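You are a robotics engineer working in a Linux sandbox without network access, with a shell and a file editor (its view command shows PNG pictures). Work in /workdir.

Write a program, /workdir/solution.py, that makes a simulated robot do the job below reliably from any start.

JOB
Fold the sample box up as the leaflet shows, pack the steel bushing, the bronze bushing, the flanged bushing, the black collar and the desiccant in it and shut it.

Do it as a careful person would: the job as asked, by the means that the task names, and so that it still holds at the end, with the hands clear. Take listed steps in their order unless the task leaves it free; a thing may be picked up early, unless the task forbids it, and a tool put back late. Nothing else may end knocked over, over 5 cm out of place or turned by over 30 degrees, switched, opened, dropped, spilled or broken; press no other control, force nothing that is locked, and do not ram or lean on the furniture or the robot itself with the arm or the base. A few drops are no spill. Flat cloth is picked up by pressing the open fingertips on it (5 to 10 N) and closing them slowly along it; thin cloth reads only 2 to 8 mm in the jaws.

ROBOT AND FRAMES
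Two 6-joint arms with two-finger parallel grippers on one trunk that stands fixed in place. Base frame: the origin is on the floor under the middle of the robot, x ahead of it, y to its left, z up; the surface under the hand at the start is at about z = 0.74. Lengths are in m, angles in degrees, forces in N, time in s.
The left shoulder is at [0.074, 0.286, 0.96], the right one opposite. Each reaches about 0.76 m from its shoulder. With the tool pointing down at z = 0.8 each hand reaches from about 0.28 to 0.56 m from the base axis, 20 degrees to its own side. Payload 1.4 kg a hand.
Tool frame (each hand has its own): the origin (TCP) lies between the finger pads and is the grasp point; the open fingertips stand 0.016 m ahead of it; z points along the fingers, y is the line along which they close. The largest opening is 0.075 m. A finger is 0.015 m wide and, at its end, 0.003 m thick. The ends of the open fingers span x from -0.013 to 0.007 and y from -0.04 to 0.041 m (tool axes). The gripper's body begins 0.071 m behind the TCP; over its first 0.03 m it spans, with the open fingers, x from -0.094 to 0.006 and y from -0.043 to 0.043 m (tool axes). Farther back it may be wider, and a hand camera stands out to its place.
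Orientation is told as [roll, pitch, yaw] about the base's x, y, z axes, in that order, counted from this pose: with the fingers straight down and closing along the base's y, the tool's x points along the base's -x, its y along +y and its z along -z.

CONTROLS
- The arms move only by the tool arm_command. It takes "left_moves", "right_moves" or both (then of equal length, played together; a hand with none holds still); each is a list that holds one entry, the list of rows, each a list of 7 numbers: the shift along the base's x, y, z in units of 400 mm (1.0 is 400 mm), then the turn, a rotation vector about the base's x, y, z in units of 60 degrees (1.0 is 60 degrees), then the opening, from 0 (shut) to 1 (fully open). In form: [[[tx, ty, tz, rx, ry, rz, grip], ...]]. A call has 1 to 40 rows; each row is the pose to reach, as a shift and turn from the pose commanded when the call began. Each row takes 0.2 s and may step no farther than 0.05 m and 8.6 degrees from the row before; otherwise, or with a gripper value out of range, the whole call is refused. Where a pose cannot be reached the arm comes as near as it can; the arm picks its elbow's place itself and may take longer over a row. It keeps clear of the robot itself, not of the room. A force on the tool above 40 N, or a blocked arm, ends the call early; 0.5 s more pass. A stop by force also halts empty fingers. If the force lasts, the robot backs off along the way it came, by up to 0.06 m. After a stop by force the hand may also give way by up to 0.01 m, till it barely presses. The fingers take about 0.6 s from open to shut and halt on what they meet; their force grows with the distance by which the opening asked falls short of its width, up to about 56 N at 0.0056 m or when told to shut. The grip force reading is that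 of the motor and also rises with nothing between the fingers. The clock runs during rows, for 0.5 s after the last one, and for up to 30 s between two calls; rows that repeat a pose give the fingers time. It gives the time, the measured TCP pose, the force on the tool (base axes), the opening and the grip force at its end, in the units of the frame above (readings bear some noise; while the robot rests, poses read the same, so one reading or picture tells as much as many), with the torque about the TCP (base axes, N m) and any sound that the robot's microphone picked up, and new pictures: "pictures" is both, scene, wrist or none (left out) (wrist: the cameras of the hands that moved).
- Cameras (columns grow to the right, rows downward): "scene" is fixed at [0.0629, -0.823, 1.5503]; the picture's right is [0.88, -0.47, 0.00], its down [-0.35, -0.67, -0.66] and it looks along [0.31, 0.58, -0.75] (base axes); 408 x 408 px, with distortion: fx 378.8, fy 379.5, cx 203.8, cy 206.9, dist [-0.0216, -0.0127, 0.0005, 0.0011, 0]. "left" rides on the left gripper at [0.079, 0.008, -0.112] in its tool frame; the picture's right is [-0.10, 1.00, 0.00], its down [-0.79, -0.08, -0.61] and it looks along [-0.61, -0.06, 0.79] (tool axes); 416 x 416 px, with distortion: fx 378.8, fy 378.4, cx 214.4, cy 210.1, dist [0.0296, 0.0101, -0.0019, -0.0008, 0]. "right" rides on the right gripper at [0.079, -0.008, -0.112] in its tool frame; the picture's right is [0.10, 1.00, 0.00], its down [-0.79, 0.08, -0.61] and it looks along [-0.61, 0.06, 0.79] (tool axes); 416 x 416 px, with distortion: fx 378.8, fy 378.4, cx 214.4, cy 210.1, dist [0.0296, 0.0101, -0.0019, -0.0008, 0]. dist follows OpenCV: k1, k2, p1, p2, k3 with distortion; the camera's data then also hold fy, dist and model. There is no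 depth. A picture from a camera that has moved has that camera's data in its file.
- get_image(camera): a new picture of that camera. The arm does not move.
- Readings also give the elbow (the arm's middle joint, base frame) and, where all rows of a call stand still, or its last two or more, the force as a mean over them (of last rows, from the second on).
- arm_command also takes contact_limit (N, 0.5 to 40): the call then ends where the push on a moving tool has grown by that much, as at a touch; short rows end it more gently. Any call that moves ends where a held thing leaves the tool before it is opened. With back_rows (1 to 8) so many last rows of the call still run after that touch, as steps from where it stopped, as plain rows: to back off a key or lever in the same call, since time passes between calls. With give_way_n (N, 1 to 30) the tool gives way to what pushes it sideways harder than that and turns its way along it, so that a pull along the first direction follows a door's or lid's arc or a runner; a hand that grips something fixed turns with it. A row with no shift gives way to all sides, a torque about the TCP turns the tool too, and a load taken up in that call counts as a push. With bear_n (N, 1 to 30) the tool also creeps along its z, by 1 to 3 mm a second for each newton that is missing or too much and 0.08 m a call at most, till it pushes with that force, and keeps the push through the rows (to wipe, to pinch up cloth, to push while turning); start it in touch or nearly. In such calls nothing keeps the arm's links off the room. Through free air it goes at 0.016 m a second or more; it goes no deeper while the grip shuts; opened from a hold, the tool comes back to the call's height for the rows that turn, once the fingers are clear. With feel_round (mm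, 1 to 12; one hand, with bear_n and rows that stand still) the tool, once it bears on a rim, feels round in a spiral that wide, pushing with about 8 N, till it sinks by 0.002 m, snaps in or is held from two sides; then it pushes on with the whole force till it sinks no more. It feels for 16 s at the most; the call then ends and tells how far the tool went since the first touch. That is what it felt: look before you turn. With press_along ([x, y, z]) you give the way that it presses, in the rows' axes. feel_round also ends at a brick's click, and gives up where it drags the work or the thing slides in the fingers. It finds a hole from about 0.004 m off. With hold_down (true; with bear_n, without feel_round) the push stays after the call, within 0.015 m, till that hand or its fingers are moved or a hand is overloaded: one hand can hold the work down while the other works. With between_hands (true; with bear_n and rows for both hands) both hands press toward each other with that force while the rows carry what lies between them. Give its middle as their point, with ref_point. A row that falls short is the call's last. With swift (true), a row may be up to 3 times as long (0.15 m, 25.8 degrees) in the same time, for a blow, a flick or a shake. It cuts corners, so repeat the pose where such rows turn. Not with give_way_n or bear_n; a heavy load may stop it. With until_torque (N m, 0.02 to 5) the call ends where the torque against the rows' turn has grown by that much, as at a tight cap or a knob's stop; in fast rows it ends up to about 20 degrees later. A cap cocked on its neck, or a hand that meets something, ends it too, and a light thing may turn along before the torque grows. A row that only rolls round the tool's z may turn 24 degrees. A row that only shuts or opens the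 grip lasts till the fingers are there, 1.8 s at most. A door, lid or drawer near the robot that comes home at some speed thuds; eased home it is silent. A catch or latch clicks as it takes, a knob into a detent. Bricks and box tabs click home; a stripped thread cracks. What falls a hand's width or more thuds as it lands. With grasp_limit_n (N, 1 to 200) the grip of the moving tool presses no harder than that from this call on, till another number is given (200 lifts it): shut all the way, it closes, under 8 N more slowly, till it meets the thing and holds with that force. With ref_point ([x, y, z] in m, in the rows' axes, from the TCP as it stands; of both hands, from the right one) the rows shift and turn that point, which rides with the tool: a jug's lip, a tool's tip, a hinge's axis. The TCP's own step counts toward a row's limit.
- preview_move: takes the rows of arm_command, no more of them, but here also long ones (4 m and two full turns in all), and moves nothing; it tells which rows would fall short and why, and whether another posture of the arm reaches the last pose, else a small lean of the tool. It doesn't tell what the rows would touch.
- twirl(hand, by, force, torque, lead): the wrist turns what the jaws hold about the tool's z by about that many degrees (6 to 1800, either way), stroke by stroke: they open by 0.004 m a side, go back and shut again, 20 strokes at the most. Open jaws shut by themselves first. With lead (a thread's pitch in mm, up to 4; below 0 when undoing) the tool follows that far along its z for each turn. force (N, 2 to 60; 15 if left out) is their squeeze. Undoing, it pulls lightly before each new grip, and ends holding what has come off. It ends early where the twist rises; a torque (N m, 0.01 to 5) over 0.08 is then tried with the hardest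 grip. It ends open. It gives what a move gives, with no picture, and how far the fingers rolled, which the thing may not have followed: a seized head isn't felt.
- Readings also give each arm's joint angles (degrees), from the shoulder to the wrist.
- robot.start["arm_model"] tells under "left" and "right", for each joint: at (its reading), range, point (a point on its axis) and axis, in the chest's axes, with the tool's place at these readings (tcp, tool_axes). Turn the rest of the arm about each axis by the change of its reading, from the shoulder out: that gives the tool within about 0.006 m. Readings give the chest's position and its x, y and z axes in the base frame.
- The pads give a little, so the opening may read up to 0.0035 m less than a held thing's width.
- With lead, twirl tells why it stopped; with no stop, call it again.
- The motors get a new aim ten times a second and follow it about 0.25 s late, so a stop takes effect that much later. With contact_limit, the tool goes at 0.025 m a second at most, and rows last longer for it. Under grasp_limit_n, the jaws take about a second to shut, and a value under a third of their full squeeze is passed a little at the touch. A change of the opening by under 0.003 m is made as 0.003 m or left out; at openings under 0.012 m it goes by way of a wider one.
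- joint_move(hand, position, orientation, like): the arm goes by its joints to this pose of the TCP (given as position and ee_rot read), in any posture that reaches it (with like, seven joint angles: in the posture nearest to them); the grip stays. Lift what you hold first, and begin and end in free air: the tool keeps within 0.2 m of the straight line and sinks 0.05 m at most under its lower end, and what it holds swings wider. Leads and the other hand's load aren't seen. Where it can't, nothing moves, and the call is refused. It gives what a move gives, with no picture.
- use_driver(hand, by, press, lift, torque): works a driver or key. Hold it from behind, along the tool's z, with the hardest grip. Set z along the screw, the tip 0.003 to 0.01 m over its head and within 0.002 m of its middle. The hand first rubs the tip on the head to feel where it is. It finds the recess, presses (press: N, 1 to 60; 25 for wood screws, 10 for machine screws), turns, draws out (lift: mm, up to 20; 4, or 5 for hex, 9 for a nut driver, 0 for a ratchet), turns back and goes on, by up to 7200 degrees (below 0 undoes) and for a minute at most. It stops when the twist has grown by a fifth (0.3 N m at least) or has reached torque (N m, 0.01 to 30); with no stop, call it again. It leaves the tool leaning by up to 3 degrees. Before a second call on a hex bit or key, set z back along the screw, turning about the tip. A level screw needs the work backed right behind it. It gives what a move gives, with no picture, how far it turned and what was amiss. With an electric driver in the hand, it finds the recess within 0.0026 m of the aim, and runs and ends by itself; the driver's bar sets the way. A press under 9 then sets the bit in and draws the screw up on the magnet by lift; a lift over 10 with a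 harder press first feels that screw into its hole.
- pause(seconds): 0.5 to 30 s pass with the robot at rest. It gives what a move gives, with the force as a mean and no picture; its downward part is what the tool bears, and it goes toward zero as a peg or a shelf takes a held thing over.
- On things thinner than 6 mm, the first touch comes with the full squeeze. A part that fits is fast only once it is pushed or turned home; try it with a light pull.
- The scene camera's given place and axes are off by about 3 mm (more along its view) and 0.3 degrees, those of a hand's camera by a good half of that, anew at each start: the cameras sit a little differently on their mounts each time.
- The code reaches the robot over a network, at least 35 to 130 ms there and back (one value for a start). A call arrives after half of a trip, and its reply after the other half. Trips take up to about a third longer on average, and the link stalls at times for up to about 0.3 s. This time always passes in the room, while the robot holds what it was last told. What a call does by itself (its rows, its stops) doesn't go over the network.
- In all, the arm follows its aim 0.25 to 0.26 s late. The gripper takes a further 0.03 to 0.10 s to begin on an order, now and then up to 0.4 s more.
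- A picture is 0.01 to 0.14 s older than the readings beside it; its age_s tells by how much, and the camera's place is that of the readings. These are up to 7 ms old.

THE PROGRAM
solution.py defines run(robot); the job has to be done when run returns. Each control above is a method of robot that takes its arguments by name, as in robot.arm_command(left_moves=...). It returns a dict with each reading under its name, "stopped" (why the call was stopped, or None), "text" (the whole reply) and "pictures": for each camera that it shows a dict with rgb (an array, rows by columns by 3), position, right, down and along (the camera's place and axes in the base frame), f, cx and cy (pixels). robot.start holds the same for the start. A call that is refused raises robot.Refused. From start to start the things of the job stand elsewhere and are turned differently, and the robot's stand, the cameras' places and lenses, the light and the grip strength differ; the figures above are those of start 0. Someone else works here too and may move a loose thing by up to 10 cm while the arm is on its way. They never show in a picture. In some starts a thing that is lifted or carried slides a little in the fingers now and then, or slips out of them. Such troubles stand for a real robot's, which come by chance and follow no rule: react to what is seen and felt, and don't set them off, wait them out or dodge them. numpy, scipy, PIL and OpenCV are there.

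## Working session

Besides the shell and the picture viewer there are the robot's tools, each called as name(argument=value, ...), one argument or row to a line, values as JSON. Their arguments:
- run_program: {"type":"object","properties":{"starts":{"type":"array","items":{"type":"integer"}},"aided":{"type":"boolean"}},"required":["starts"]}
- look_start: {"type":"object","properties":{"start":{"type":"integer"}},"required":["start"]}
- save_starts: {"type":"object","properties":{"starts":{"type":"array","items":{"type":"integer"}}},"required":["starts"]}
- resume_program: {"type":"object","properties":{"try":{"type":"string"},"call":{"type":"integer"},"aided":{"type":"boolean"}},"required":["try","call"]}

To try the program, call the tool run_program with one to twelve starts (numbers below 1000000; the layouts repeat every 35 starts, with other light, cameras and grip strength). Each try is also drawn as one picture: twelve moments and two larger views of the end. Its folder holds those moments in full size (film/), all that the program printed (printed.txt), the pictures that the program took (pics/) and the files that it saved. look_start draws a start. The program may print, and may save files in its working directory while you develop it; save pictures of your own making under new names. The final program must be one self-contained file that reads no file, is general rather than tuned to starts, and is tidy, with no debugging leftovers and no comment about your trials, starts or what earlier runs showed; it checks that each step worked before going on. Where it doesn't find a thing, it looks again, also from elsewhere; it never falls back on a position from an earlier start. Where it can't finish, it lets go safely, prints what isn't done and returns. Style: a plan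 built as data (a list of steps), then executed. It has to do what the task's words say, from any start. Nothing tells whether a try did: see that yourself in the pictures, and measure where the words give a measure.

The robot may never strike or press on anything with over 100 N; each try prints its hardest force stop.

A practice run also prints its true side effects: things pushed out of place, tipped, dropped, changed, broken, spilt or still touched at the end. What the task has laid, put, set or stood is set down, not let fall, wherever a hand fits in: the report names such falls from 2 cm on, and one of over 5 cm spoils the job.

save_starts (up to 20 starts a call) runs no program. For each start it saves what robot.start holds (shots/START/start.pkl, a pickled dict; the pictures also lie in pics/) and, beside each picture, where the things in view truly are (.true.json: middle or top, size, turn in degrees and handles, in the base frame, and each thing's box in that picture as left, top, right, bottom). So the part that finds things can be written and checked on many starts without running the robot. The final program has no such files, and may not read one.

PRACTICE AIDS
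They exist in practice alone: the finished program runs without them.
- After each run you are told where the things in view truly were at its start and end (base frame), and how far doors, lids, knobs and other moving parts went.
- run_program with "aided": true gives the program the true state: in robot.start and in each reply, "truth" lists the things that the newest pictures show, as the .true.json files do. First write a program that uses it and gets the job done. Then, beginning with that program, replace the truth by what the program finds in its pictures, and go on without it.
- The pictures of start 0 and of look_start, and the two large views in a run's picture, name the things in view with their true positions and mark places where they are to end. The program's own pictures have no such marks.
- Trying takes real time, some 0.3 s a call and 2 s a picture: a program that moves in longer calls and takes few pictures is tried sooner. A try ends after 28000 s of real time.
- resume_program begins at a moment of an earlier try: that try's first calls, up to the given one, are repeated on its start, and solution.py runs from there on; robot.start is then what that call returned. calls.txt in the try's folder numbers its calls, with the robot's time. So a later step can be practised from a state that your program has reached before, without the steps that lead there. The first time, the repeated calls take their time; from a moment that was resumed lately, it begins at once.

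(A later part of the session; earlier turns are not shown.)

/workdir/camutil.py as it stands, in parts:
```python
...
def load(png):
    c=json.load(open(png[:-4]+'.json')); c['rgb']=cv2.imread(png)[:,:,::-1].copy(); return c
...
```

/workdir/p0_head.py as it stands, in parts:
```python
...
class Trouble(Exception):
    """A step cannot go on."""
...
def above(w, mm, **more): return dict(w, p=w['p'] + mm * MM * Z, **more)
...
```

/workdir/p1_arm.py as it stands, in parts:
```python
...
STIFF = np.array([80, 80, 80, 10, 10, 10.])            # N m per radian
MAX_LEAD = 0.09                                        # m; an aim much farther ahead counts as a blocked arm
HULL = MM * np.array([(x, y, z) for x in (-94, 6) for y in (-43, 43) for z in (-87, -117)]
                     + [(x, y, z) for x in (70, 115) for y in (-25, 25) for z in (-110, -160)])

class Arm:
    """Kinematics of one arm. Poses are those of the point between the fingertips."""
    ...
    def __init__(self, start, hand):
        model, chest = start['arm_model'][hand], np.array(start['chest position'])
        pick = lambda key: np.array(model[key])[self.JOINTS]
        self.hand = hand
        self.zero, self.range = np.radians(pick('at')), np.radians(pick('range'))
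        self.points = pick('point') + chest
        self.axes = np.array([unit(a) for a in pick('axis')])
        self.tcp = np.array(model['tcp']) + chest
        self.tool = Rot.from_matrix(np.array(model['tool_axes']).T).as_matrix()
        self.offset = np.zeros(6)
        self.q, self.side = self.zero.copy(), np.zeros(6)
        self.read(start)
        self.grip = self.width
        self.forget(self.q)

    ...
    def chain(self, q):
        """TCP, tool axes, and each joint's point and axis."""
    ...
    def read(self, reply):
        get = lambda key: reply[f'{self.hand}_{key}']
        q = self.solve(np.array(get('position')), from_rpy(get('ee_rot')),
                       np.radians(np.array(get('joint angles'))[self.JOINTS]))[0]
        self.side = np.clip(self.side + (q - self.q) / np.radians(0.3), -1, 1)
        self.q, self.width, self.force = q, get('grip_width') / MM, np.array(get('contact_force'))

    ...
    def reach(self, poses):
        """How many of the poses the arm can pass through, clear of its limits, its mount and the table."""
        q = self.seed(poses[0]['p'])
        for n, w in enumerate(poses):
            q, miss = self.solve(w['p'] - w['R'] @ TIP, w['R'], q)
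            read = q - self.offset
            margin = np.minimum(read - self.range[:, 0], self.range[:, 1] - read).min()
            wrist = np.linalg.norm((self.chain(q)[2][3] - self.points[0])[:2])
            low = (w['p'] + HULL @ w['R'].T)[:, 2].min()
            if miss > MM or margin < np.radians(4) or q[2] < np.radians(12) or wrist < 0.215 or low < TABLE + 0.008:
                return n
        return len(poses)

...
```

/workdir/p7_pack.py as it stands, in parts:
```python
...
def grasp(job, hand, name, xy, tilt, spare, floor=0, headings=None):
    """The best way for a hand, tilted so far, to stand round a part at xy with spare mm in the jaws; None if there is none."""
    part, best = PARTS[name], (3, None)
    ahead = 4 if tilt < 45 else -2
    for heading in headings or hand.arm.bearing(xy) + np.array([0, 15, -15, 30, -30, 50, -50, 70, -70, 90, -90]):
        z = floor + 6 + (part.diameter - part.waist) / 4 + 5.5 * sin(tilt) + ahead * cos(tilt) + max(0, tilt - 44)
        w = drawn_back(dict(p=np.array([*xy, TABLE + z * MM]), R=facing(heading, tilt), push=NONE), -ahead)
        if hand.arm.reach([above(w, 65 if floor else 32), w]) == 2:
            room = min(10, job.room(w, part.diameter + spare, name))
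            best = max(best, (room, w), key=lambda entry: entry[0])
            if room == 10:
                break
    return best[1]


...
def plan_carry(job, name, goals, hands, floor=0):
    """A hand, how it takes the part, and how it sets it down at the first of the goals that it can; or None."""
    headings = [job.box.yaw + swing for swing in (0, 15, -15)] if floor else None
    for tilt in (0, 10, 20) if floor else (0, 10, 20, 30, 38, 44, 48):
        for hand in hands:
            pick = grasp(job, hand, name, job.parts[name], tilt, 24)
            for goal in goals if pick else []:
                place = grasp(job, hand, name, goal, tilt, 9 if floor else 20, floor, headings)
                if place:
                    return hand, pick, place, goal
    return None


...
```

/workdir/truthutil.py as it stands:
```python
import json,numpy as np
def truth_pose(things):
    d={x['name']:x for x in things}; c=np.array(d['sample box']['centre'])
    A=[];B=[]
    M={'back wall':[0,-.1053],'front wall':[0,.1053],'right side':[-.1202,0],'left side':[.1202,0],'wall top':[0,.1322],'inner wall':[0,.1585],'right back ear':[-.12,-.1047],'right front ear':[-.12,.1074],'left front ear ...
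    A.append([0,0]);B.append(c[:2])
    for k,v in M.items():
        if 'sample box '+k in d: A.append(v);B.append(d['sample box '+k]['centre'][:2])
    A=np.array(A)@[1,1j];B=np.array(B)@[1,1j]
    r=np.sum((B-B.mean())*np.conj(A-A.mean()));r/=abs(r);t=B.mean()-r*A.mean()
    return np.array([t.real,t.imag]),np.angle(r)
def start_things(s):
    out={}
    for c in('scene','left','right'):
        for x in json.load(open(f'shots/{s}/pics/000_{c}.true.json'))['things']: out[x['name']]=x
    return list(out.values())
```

```bash
cd /workdir && cat dev.py dry.py mk.sh
```

```text
# ================================================================ DEV ONLY
import pickle, time, traceback, os
np.set_printoptions(precision=1,suppress=True,linewidth=200)
TN={'right side':'near side','left side':'far side','right front ear':'near front ear','left front ear':'far front ear','right back ear':'near back ear','left back ear':'far back ear','front wall':'front','wall top':'top','inner wall':'inner','back wall':'back','lid':'lid','right lid wing':'near wing','left lid wing':'far wing','lid flap':'flap'}
SHORT={'near side':'ns','far side':'fs','near front ear':'nfe','far front ear':'ffe','near back ear':'nbe','far back ear':'fbe','front':'fr','top':'top','inner':'in','back':'bk','lid':'lid','near wing':'nw','far wing':'fw','flap':'fl'}
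TRUE=Box(); TRUE.tilt=0; TRUE.parts={}; TRUE.seen=[]; TRUE.time=0; LOG=[]; SEEN=[]; T0=time.process_time()
def log(*a):
    with open('log.txt','a') as f: print('%4d'%TRUE.time,*a,file=f)
def truth_into(box,things):
    d={x['name']:x for x in things or []}; box.seen=[]
    box.parts.update({n:(np.array(d[n]['centre']),d[n].get('tilt')) for n in PARTS if n in d})
    for k,v in TN.items():
        if 'sample box '+k in d: box.angle[v]=d['sample box '+k]['now']; box.seen.append(v)
    if 'sample box' not in d: return
    box.tilt=d['sample box']['tilt']; A=[[0,0]];B=[d['sample box']['centre'][:2]]
    for k,v in {'back wall':[0,-.0816],'front wall':[0,.0816],'right side':[-.0965,0],'left side':[.0965,0]}.items():
        if 'sample box '+k in d: A.append(v);B.append(d['sample box '+k]['pivot'][:2])
    A=np.array(A)@[1,1j];B=np.array(B)@[1,1j]
    r=np.sum((B-B.mean())*np.conj(A-A.mean())) if len(A)>2 else np.exp(1j*np.radians(d['sample box']['yaw']-180))
    r/=abs(r); t=B.mean()-r*A.mean(); box.origin=np.array([t.real,t.imag,TABLE]); box.yaw=np.degrees(np.angle(r))
def state(box,names=None):
    return '|%.0f %.0f %.1f %d| '%(*box.origin[:2]*1000,box.yaw,getattr(box,'tilt',0))+' '.join('%s=%.0f'%(SHORT[k],box.angle[k]) for k in (names or HINGES) if names or abs(box.angle[k])>1.5)
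class Spy:
    def __init__(s,robot): s.r,s.start,s.Refused,s.n=robot,robot.start,robot.Refused,0
    def __getattr__(s,name):
        def call(**k):
            s.n+=1; r=getattr(s.r,name)(**k); TRUE.time=r.get('time_s',TRUE.time); truth_into(TRUE,r.get('truth'))
            if r.get('heard'): log('  heard',r['heard'])
            cut=r.get('stopped') or next((r[x] for x in r if 'reach' in x),None)
            if cut: log('  cut',[f.name for f in traceback.extract_stack()[-6:-3]],str(cut)[:150])
            if name=='arm_command':
                h='left' if 'left_moves' in k else 'right'; job=s.job; b=TRUE if 'truth' in r else job.box
                with open('trace.txt','a') as f: print(s.n,'%.0f'%TRUE.time,h[0],'/'.join('%s:%d'%(x.name,x.lineno) for x in traceback.extract_stack()[-6:-2] if x.name not in('move','persist','send','attempt','dev_attempt','run')),job.box.local(np.array(r[h+'_position'])).round().astype(int),'w%.0f'%(r[h+'_grip_width']*1000),np.round(r[h+'_contact_force']).astype(int),state(b),file=f)
            return r
        return call
_digest,_spot,_attempt,_view,_choose=Job.digest,Job.spot_parts,attempt,Job.view,Hand.choose
def dev_view(job,name):
    pic=job.robot.get_image(camera=name)['pictures'][name]; v=View(name,pic,job.arms)
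    v.record=(name,dict(pic,rgb=cv2.imencode('.png',pic['rgb'])[1]),{h:(a.q.copy(),a.side.copy(),a.width) for h,a in job.arms.items()}); return v
def dev_digest(job,views):
    x,cov,doubts=job.sight.get(),job.sight.cov.copy(),dict(job.doubts); got=[]; up=job.sight.update
    job.sight.update=lambda *a:got.append(up(*a)) or got[0]
    ok=_digest(job,views); del job.sight.update; b=job.box
    SEEN.append(dict(t=TRUE.time,x=x,cov=cov,doubts=doubts,views=[v.record for v in views],after=job.sight.get(),true=(TRUE.origin,TRUE.yaw,dict(TRUE.angle),list(TRUE.seen))))
    names=[n for n in HINGES if n in doubts or (n in TRUE.seen and abs(b.angle[n]-TRUE.angle[n])>3)] if len(views)>1 else []
    log('  see#%d'%(len(SEEN)-1),views[0].name[0]+str(len(views)),'mis%.2f'%got[0],'' if ok else 'REJECT','d%d,%d,%.1f'%(*((b.origin-TRUE.origin)[:2]*1000).round(),b.yaw-TRUE.yaw) if TRUE.seen else state(b,['lid']),
        *(['at %d,%d,%d'%(*TRUE.origin[:2]*1000,TRUE.yaw)] if names else []),*['%s=%.0f~%.0f/%.0f%s'%(SHORT[n],b.angle[n],job.sight.spread(n),TRUE.angle[n],'' if n in TRUE.seen else '?') for n in names])
    return ok
def dev_spot(job,views,names,floor=TABLE):
    f=_spot(job,views,names,floor)
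    SEEN.append(dict(t=TRUE.time,x=job.sight.get(),views=[v.record for v in views[-3:]],names=names,floor=floor,parts=dict(TRUE.parts)))
    log('  parts#%d'%(len(SEEN)-1),views[0].name[0]+str(len(views)),*['%s:%s'%(n[:5],'%d,%d'%tuple((f[n]-(TRUE.parts[n][0][:2] if n in TRUE.parts else 0))*1000) if n in f else '-') for n in names]); return f
def dev_choose(hand,options,poses):
    o,n=_choose(hand,options,poses); m=len(poses(o))
    if n<m: log('  reach',o,n,m)
    return o,n
Job.view,Job.digest,Job.spot_parts,Hand.choose=dev_view,dev_digest,dev_spot,dev_choose
def dump(job): return dict(arms={h:dict(a.__dict__) for h,a in job.arms.items()},box=dict(job.box.__dict__),errors=job.sight.errors,cov=job.sight.cov,true=dict(TRUE.__dict__),job={k:getattr(job,k) for k in('parts','doubts','heard','table_from','packed')})
def run(robot):
    first=0; robot=Spy(robot)
    if RESUME:
        folder,first=RESUME; robot.start=pickle.load(open(folder+'/start.pkl','rb')); S=pickle.load(open(f'{folder}/state{first}.pkl','rb'))
    pickle.dump(robot.start,open('start.pkl','wb')); truth_into(TRUE,robot.start.get('truth')); job=robot.job=Job(robot)
    if RESUME:
        for h,a in job.arms.items(): a.__dict__.update(S['arms'][h])
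        job.box.__dict__.update(S['box']); job.sight.errors,job.sight.cov=S['errors'],S['cov']; job.__dict__.update(S['job']); TRUE.__dict__.update(S['true']); robot.n=S['n']
    def logged(step):
        def f(job,*a):
            try: return step(job,*a)
            except (Trouble,robot.Refused) as e: log('  TROUBLE',str(e)[:200]); print('%d:'%number,str(e)[:90]); raise
        return f
    try:
        for number,(title,step,*arguments) in list(enumerate(PLAN))[first:LAST+1]:
            job.take(robot.pause(seconds=0.5)); pickle.dump(dict(dump(job),n=robot.n),open(f'state{number}.pkl','wb')); log(number,title,'call',robot.n)
            g=globals(); wrapped=logged(step); keep=g[step.__name__]
            if step.__name__ in('find_blank','calibrate'): g[step.__name__]=wrapped
            trouble=_attempt(job,wrapped,arguments,TRIES); g[step.__name__]=keep
            if trouble: print('FAILED',number,title); break
        else:
            job.take(robot.pause(seconds=0.5)); pickle.dump(dict(dump(job),n=robot.n),open(f'state{number+1}.pkl','wb')); log(number+1,'end call',robot.n)
    finally:
        pickle.dump(SEEN,open('seen.pkl','wb')); print('t%d cpu%d'%(TRUE.time,time.process_time()-T0),state(TRUE if TRUE.seen else job.box))
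import sys,pickle,time
for f in 'p0_head p1_arm p2_box p3_see p4_job p5_fold p6_shut p7_pack'.split(): exec(compile(open(f+'.py').read(),f,'exec'))
from truthutil import *
class Fake:
    class Refused(Exception): pass
    def __init__(s,n):
        s.start=pickle.load(open(f'shots/{n}/start.pkl','rb')); s.a={h:Arm(s.start,h) for h in PARK}; s.cmd={h:a.chain(a.q)[:2] for h,a in s.a.items()}; s.w={h:75 for h in PARK}; s.t=0; s.n=0; s.pics=0
    def reply(s):
        r=dict(stopped=None,heard='click'); s.n+=1
        for h,a in s.a.items():
            p,R=a.chain(a.q)[:2]; q=np.zeros(7); q[Arm.JOINTS]=np.degrees(a.q)
            r.update({h+'_position':p,h+'_ee_rot':to_rpy(R),h+'_joint angles':q,h+'_grip_width':max(9,s.w[h])*MM,h+'_contact_force':[0,0,0]})
        return r
    def go(s,h,p,R):
        a=s.a[h]; q=a.solve(p,R,a.q)[0]; a.q=q
    def arm_command(s,**k):
        h='left' if 'left_moves' in k else 'right'; p0,R0=s.cmd[h]
        for row in k[h+'_moves'][0]:
            s.cmd[h]=p0+np.array(row[:3])*0.4,Rot.from_rotvec(np.radians(np.array(row[3:6])*60)).as_matrix()@R0; s.go(h,*s.cmd[h]); s.w[h]=row[6]*75; s.t+=0.2
        s.t+=0.7; return s.reply()
    def joint_move(s,hand,position,orientation): s.cmd[hand]=np.array(position),from_rpy(orientation); s.go(hand,*s.cmd[hand]); return s.reply()
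    def pause(s,seconds): s.t+=seconds; return s.reply()
_choose=Hand.choose
def ch(hand,options,poses):
    o,n=_choose(hand,options,poses); m=len(poses(o))
    if n<m or V: print('   reach',o,n,m)
    return o,n
Hand.choose=ch
V=len(sys.argv)==2
for n in map(int,sys.argv[1:]):
    T=start_things(n); P={x['name']:np.array(x['centre'][:2]) for x in T if x['name'] in PARTS}
    for k in PARTS: P.setdefault(k,np.array([0.3,0.4]))
    def search(job,hand,swing=0):
        p,y=truth_pose(T); job.box.origin=np.array([*p,TABLE]); job.box.yaw=np.degrees(y); job.sight.loosen(5,1)
    def view(job,name): job.robot.pics+=1; return job.first_views[name]
    Job.search=search; Job.view=view; Job.digest=lambda j,v:True; Sight.find_fingertips=lambda s,v:0
    if not V: Job.look=lambda j,h,c=2:0
    def pinch(h,f,lo,hi,what): h.jaws((lo+hi)/2,f)
    Hand.pinch=pinch
    Job.spot_parts=lambda j,v,names,floor=TABLE:{k:P[k] for k in names if (np.abs(j.box.local([*P[k],TABLE])[:2])<(95,80)).all()==(floor>TABLE)}
    if '_carry' not in globals(): _carry=carry
    def carry(job,name,hand,pick,place,goal,floor=0):
        j=Hand.jaws
        def jaws(h,w,f=None):
            if f is None: P[name]=goal
            j(h,w,f)
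        Hand.jaws=jaws; ok=_carry(job,name,hand,pick,place,goal,floor); Hand.jaws=j; tilt=np.degrees(np.arccos(-pick['R'][2,2]))
        if V or not ok or tilt>35 or not job.box.angle['far side']: print('   carry',name,hand.name,'%.0f'%tilt,goal.round(2),ok)
        return ok
    r=Fake(n); job=Job(r); t=time.time()
    for k,(title,step,*a) in enumerate(PLAN):
        if V: print(k,title,'t%d n%d p%d cpu%d'%(r.t,r.n,r.pics,time.time()-t))
        try: step(job,*a)
        except Trouble as e: print(n,title,'TROUBLE',e); break
    print(n,'done t%d n%d p%d cpu%d'%(r.t,r.n,r.pics,time.time()-t))
# sh mk.sh            -> final program;  sh mk.sh dev LAST TRIES [folder step] -> with logging
cat p0_head.py p1_arm.py p2_box.py p3_see.py p4_job.py p5_fold.py p6_shut.py p7_pack.py > solution.py
if [ "$1" = dev ]; then cat dev.py >> solution.py; echo "LAST,TRIES=${2:-99},${3:-3}" >> solution.py
 if [ -n "$4" ]; then d=$(ls -d /workdir/runs/$4*); echo "RESUME=('$d',$5)" >> solution.py; echo $d; grep -h "^ *[0-9]* $5 " $d/log.txt; else echo "RESUME=None" >> solution.py; fi; fi
```

```bash
cd /workdir && cp dry.py dry2.py && python3 - <<'E'
s=open('/workdir/dry.py').read()
s=s.replace("V=len(sys.argv)==2","""_init=Trouble.__init__
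def ini(s,*a):
    import traceback
    _init(s,*a); print('   !!',a[0],'/'.join('%s:%d'%(x.name,x.lineno) for x in traceback.extract_stack()[-7:-1]), np.degrees(job.right.arm.q).round())
Trouble.__init__=ini
V=len(sys.argv)==2""")
open('/workdir/dry.py','w').write(s)
E
rm dry2.py; python3 dry.py 2 6 9 2>&1 | cut -c1-220 | head -30
```

```text
   reach (8, 1) 17 18
   !! the left arm does not reach [ 0.36  -0.06   0.782] pack:118/carry:52/carry:57/travel:209/move:173/plan:114 [-23.   6. 106.  68.  91. -24.]
   carry black collar left 0 [ 0.36 -0.06] False
2 done t1160 n520 p74 cpu12
   !! the left arm does not reach [ 0.36  -0.061  0.782] pack:118/carry:52/carry:57/travel:209/move:173/plan:114 [-23.   6. 106.  68.  91. -24.]
   carry bronze bushing left 10 [ 0.36 -0.06] False
6 done t1123 n483 p70 cpu12
   !! the right arm does not reach [ 0.339 -0.203  0.812] pack:111/carry:52/carry:57/travel:209/move:173/plan:114 [33. 75. 32. 50. 91.  0.]
   !! the right arm does not reach [0.54  0.017 0.748] pack:111/carry:52/carry:61/travel:209/move:173/plan:114 [33. 75. 32. 50. 91.  0.]
9 pack the desiccant TROUBLE the right arm does not reach [0.54  0.017 0.748]
9 done t947 n411 p55 cpu9
```

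```bash
cd /workdir && cat > t19.py <<'E'
import pickle
for f in 'p0_head p1_arm'.split(): exec(compile(open(f+'.py').read(),f,'exec'))
s=pickle.load(open('shots/9/start.pkl','rb')); a=Arm(s,'right')
for e in (2,5,8,12,16,20,25,30,40):
    q=np.radians([0,60,e,50,90,0]); P=a.chain(q)[2]; print(e,np.linalg.norm(P[3]-P[1]).round(4),end='; ')
print(np.degrees(a.range).round()); print(a.points.round(3),a.axes.round(2),a.tcp.round(3))
E
python3 t19.py
```

```text
2 0.5135; 5 0.5147; 8 0.5155; 12 0.5161; 16 0.5161; 20 0.5154; 25 0.5137; 30 0.511; 40 0.5027; [[-148.  173.]
 [ -88.  118.]
 [   2.  175.]
 [ -88.   88.]
 [   2.  178.]
 [-118.  118.]]
[[ 0.06  -0.3    0.919]
 [ 0.078 -0.291  0.96 ]
 [ 0.11  -0.275  1.222]
 [ 0.334 -0.164  1.254]
 [ 0.37  -0.147  1.18 ]
 [ 0.335 -0.164  1.145]] [[ 0.    0.    1.  ]
 [-0.44  0.9   0.  ]
 [-0.44  0.9   0.  ]
 [-0.44  0.9   0.  ]
 [-0.9  -0.44 -0.  ]
 [-0.    0.01 -1.  ]] [ 0.291 -0.163  1.014]
```

```bash
cd /workdir && python3 - <<'E'
import re
def sub(f,a,b,n=1):
    s=open(f).read(); assert s.count(a)>=1,(f,a); open(f,'w').write(s.replace(a,b))
sub('p1_arm.py',"+ [(x, y, z) for x in (70, 115) for y in (-25, 25) for z in (-110, -160)])","+ [(x, y, z) for x, z in ((62, -138), (98, -113), (112, -133), (75, -160)) for y in (-25, 25)])")
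sub('p1_arm.py',"        self.points = pick('point') + chest\n","        self.range[2, 0] = STRAIGHT\n        self.points = pick('point') + chest\n")
sub('p1_arm.py',"MAX_LEAD = 0.09 ","STRAIGHT = np.radians(17)                              # the elbow's reading with the arm stretched out\nMAX_LEAD = 0.09 ")
sub('p1_arm.py'," or q[2] < np.radians(12) or wrist"," or wrist")
sub('p7_pack.py'," + max(0, tilt - 44)","")
sub('p7_pack.py',"above(w, 65 if floor else 32), w","above(w, 66 if floor else 36), w")
sub('p7_pack.py',"30, 38, 44, 48)","30, 38, 44, 47, 50)")
E
cat > ed.py <<'E'
def sub(f,a,b):
    s=open('/workdir/'+f).read(); assert s.count(a)==1,(f,s.count(a),a); open('/workdir/'+f,'w').write(s.replace(a,b))
E
(python3 dry.py $(seq 0 17) > v/d1.txt 2>&1 &  python3 dry.py $(seq 18 34) > v/d2.txt 2>&1; wait); cat v/d1.txt v/d2.txt | grep -v "done t\|reach (" | cut -c1-200 | head -40
```

```text
   carry bronze bushing left 20 [0.32 0.16] True
   carry desiccant right 38 [ 0.36 -0.06] True
   carry black collar right 44 [ 0.36 -0.06] True
   carry steel bushing left 38 [ 0.36 -0.06] True
   carry black collar left 0 [0.52 0.12] True
   carry flanged bushing left 50 [ 0.46 -0.06] True
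   carry black collar left 44 [ 0.36 -0.06] True
   carry desiccant left 47 [ 0.36 -0.06] True
   carry desiccant left 44 [ 0.36 -0.06] True
   carry flanged bushing left 38 [ 0.36 -0.06] True
   carry desiccant left 38 [ 0.36 -0.06] True
   carry black collar left 44 [ 0.36 -0.06] True
   carry flanged bushing left 38 [ 0.36 -0.06] True
   carry bronze bushing left 38 [ 0.36 -0.06] True
   carry bronze bushing left 38 [ 0.36 -0.06] True
   carry bronze bushing left 0 [0.52 0.2 ] True
   carry black collar left 0 [0.32 0.28] True
   carry steel bushing left 0 [0.32 0.04] True
   carry desiccant left 44 [ 0.36 -0.06] True
```

```bash
cd /workdir && sh mk.sh dev 99 1
```

```text
(no output)
```

run_program(
  starts=[18],
  aided=true,
)

```text
start 18: the program ran to its end; ended at 1010 s after 426 calls; force stops 0; side effects: none; picture: runs/080_start18/film.png
truly, at the start (base frame, m): sample box middle [0.44, -0.05, 0.741], turned 172.0 degrees; steel bushing middle [0.452, 0.182, 0.75], turned -140.0 degrees; sample box inside top [0.439, -0.052, 0.743], turned 172.0 degrees; bronze bushing middle [0.378, 0.263, 0.75], turned -98.0 degrees; flanged bushing middle [0.555, 0.176, 0.75], turned 108.0 degrees; black collar middle [0.534, 0.37, 0.748], turned 83.0 degrees; desiccant middle [0.618, 0.286, 0.75], turned -32.0 degrees; sample box right side middle [0.321, -0.034, 0.741], turned to 0.0 degrees (shut 90.0, open 0.0); sample box right front ear middle [0.336, 0.073, 0.741], turned to -0.0 degrees (shut 90.0, open 0.0); sample box right back ear middle [0.306, -0.137, 0.741], turned to 0.0 degrees (shut 90.0, open 0.0); sample box inner wall middle [0.461, 0.107, 0.741], turned to 0.0 degrees (shut 90.0, open 0.0); sample box front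 wall middle [0.454, 0.054, 0.741], turned to -0.0 degrees (shut 90.0, open 0.0); sample box wall top middle [0.458, 0.081, 0.741], turned to -0.0 degrees (shut 90.0, open 0.0); sample box back wall middle [0.425, -0.154, 0.741], turned to -0.0 degrees (shut 90.0, open 0.0); sample box right lid wing middle [0.302, -0.241, 0.741], turned to 0.0 degrees (shut 90.0, open 0.0); sample box lid middle [0.411, -0.253, 0.741], turned to 0.0 degrees (shut 90.0, open 0.0)
truly, at the end (base frame, m): sample box middle [0.391, -0.228, 0.741], turned -179.0 degrees; sample box inside top [0.391, -0.23, 0.743], turned -179.0 degrees; sample box right back ear middle [0.312, -0.312, 0.773], turned to 82.6 degrees (shut 90.0, open 0.0); sample box right lid wing middle [0.285, -0.439, 0.742], turned to 0.2 degrees (shut 90.0, open 0.0); sample box lid middle [0.395, -0.434, 0.741], turned to -0.0 degrees (shut 90.0, open 0.0); sample box back wall middle [0.393, -0.334, 0.741], turned to 0.0 degrees (shut 90.0, open 0.0); sample box lid flap middle [0.396, -0.529, 0.742], turned to 0.0 degrees (shut 90.0, open 0.0); sample box right side middle [0.286, -0.23, 0.764], turned to 68.8 degrees (shut 90.0, open 0.0); sample box left back ear middle [0.468, -0.31, 0.77], turned to 80.5 degrees (shut 90.0, open 0.0); sample box left lid wing middle [0.505, -0.435, 0.742], turned to 0.3 degrees (shut 90.0, open 0.0); sample box right front ear middle [0.311, -0.146, 0.774], turned to 77.9 degrees (shut 90.0, open 0.0); sample box left side middle [0.492, -0.227, 0.765], turned to 78.1 degrees (shut 90.0, open 0.0); sample box inner wall middle [0.389, -0.111, 0.797], turned to 43.5 degrees (shut 90.0, open 0.0); sample box front wall middle [0.389, -0.127, 0.755], turned to 34.6 degrees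 (shut 90.0, open 0.0); sample box left front ear middle [0.462, -0.145, 0.77], turned to 81.6 degrees (shut 90.0, open 0.0); sample box wall top middle [0.389, -0.107, 0.771], turned to 27.1 degrees (shut 90.0, open 0.0)
truly, parts that move: sample box right side turns from 90 (shut) to 0 (open) degrees: 0 at the start, 0 to 136.6 on the way, 68.8 at the end; sample box right front ear turns from 90 (shut) to 0 (open) degrees: -0 at the start, -2.9 to 140.8 on the way, 77.9 at the end; sample box right back ear turns from 90 (shut) to 0 (open) degrees: 0 at the start, -3.1 to 140.6 on the way, 82.6 at the end; sample box inner wall turns from 90 (shut) to 0 (open) degrees: 0 at the start, 0 to 82.2 on the way, 43.5 at the end; sample box front wall turns from 90 (shut) to 0 (open) degrees: -0 at the start, -0.3 to 64.9 on the way, 34.6 at the end; sample box wall top turns from 90 (shut) to 0 (open) degrees: -0 at the start, -0 to 51.7 on the way, 27.1 at the end; sample box back wall turns from 90 (shut) to 0 (open) degrees: -0 at the start, -0.8 to 2.7 on the way, 0 at the end; sample box right lid wing turns from 90 (shut) to 0 (open) degrees: 0 at the start, 0 to 0.2 on the way, 0.2 at the end
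13: the inner wall does not fold down
FAILED 13 roll in and lock the inner wall
t1009 cpu30 |391 -228 1.0 0| fr=35 top=27 in=44 ns=69 nfe=78 nbe=83 fs=78 ffe=82 fbe=80
```

```bash
cd /workdir && cut -c1-170 runs/080*/log.txt
```

```text
   1 0 find the blank call 1
  18 1 calibrate the right hand call 11
  64   see#0 r8 mis0.01  d-3,7,0.6
  65 2 square the blank call 29
  69   see#1 r1 mis0.00  d-3,7,0.6
  79   see#2 s1 mis0.02  d1,2,0.8
  88   see#3 r2 mis0.01  d0,5,0.4
  95   see#4 r1 mis0.00  d0,5,0.4
 101   see#5 s1 mis0.01  d0,4,0.6
 112   see#6 r2 mis0.01  d-2,5,0.3
 119   see#7 r1 mis0.00  d-2,4,0.3
 125   see#8 s1 mis0.01  d-3,4,0.1
 136   see#9 r2 mis0.01  d-4,4,0.1
 137 3 calibrate the left hand call 69
 177   see#10 l8 mis0.03  d-2,-6,-1.4
 178 4 find the parts call 87
 182   parts#11 l1 steel:1,-5 bronz:5,-5 flang:0,-9 black:- desic:-
 186   parts#12 l2 steel:1,-5 bronz:5,-5 flang:0,-9 black:- desic:-
 189   parts#13 l3 steel:1,-5 bronz:5,-5 flang:0,-9 black:- desic:-
 193   parts#14 l4 steel:1,-5 bronz:5,-5 flang:0,-9 black:- desic:-16,-5
 199   parts#15 l5 steel:1,-5 bronz:5,-5 flang:0,-9 black:2,-5 desic:-16,-5
 201 5 fold up the far side call 98
 209   see#16 r1 mis0.00  d-4,-7,-1.4
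 236   see#17 r2 mis0.01  d-3,-5,-0.7 at 401,-295,-3 fs=3~1/4
 245   see#18 r1 mis0.00  d-4,-4,-0.8
 277   see#19 r2 mis0.01  d-3,-4,-0.8 at 397,-294,-3 fs=7~1/8
 285   see#20 r1 mis0.00  d-4,-3,-1.2
 325   see#21 r2 mis0.01  d-3,-4,-0.5 at 382,-294,-3 fs=18~1/19
 333   see#22 r1 mis0.00  d-4,-3,-1.0
 377   see#23 r2 mis0.01  d-2,-3,-1.4 at 383,-294,-2 fs=81~1/81
 379 6 fold up the near side call 171
 384   see#24 r1 mis0.00  d-2,-3,-1.3
 422   see#25 r2 mis0.03  d-1,-1,-0.9 at 383,-293,-2 ns=13~2/12
 433   see#26 r1 mis0.00  d-1,-1,-1.0
 472   see#27 r2 mis0.04  d-1,-1,-1.0 at 397,-295,-2 ns=46~1/47
 477   see#28 r1 mis0.01  d0,-1,-0.9
 523   see#29 r2 mis0.01  d-2,-4,-1.3 at 391,-290,-1 ns=81~1/81
 524 7 fold in the near back ear call 231
 533   see#30 r1 mis0.01  d-3,-4,-1.3
 568   see#31 r2 mis0.02  d-4,-6,-0.8 at 390,-293,-2 ns=83~2/81 nbe=87~6/84
 570 8 fold in the near front ear call 247
 579   see#32 r1 mis0.03  d-3,-4,-1.1
 615   see#33 r2 mis0.01  d-3,-3,-1.3 at 392,-291,-1 ns=82~1/82 nfe=86~4/84
 616 9 fold in the far back ear call 263
 620   see#34 r1 mis0.01  d-3,-3,-1.4
 656   see#35 r2 mis0.03  d-4,-5,-0.9 at 396,-289,-5 fs=81~1/82 fbe=83~2/81
 658 10 fold in the far front ear call 279
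 668   see#36 r1 mis0.01  d-3,-4,-1.1
 685   see#37 r2 mis0.01  d-5,-3,-1.1 at 397,-286,1 fs=82~1/82
 691   see#38 r1 mis0.01  d-2,-2,-1.1
 727   see#39 r2 mis0.01  d-2,-1,-2.1 at 401,-288,4 fs=84~1/82 ffe=81~2/82
 729 11 crease the inner wall call 310
 737   see#40 r1 mis0.02  d-1,-1,-1.9
 780   see#41 r2 mis0.02  d-2,-1,-0.9 at 402,-287,4 top=2~2/4 in=12~2/9
 784   see#42 r1 mis0.02  d-2,-1,-0.9
 831   see#43 r2 mis0.02  d-2,-1,-1.0 at 402,-301,4 top=3~3/6 in=41~3/36 nfe=86~2/83
 839   see#44 r1 mis0.01  d-2,-1,-1.0
 887   see#45 r2 mis0.02  d-2,-3,-0.9 at 403,-301,4 top=8~3/28 in=69~3/47
 889 12 raise the front wall call 370
 897   see#46 r1 mis0.01  d-1,-3,-0.8
 917   see#47 r2 mis0.01  d-1,-2,-1.2 at 393,-225,0 top=9~3/28 in=68~3/47 fs=84~1/82
 929   see#48 l1 mis0.03  d-1,-5,-1.2
 959   see#49 l2 mis0.03  d0,-5,-1.0 at 392,-225,0 fr=15~1/13 top=9~3/28 in=67~3/48
 960 13 roll in and lock the inner wall call 405
 978   cut ['lock_front', 'roll_in', 'persist'] stopped in row 12 (left hand): the held thing left the tool; the commanded pose is now the measured one
 984   cut ['lock_front', 'roll_in', 'persist'] stopped in row 4 (left hand): the held thing left the tool; the commanded pose is now the measured one
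 998   TROUBLE the inner wall does not fold down
```

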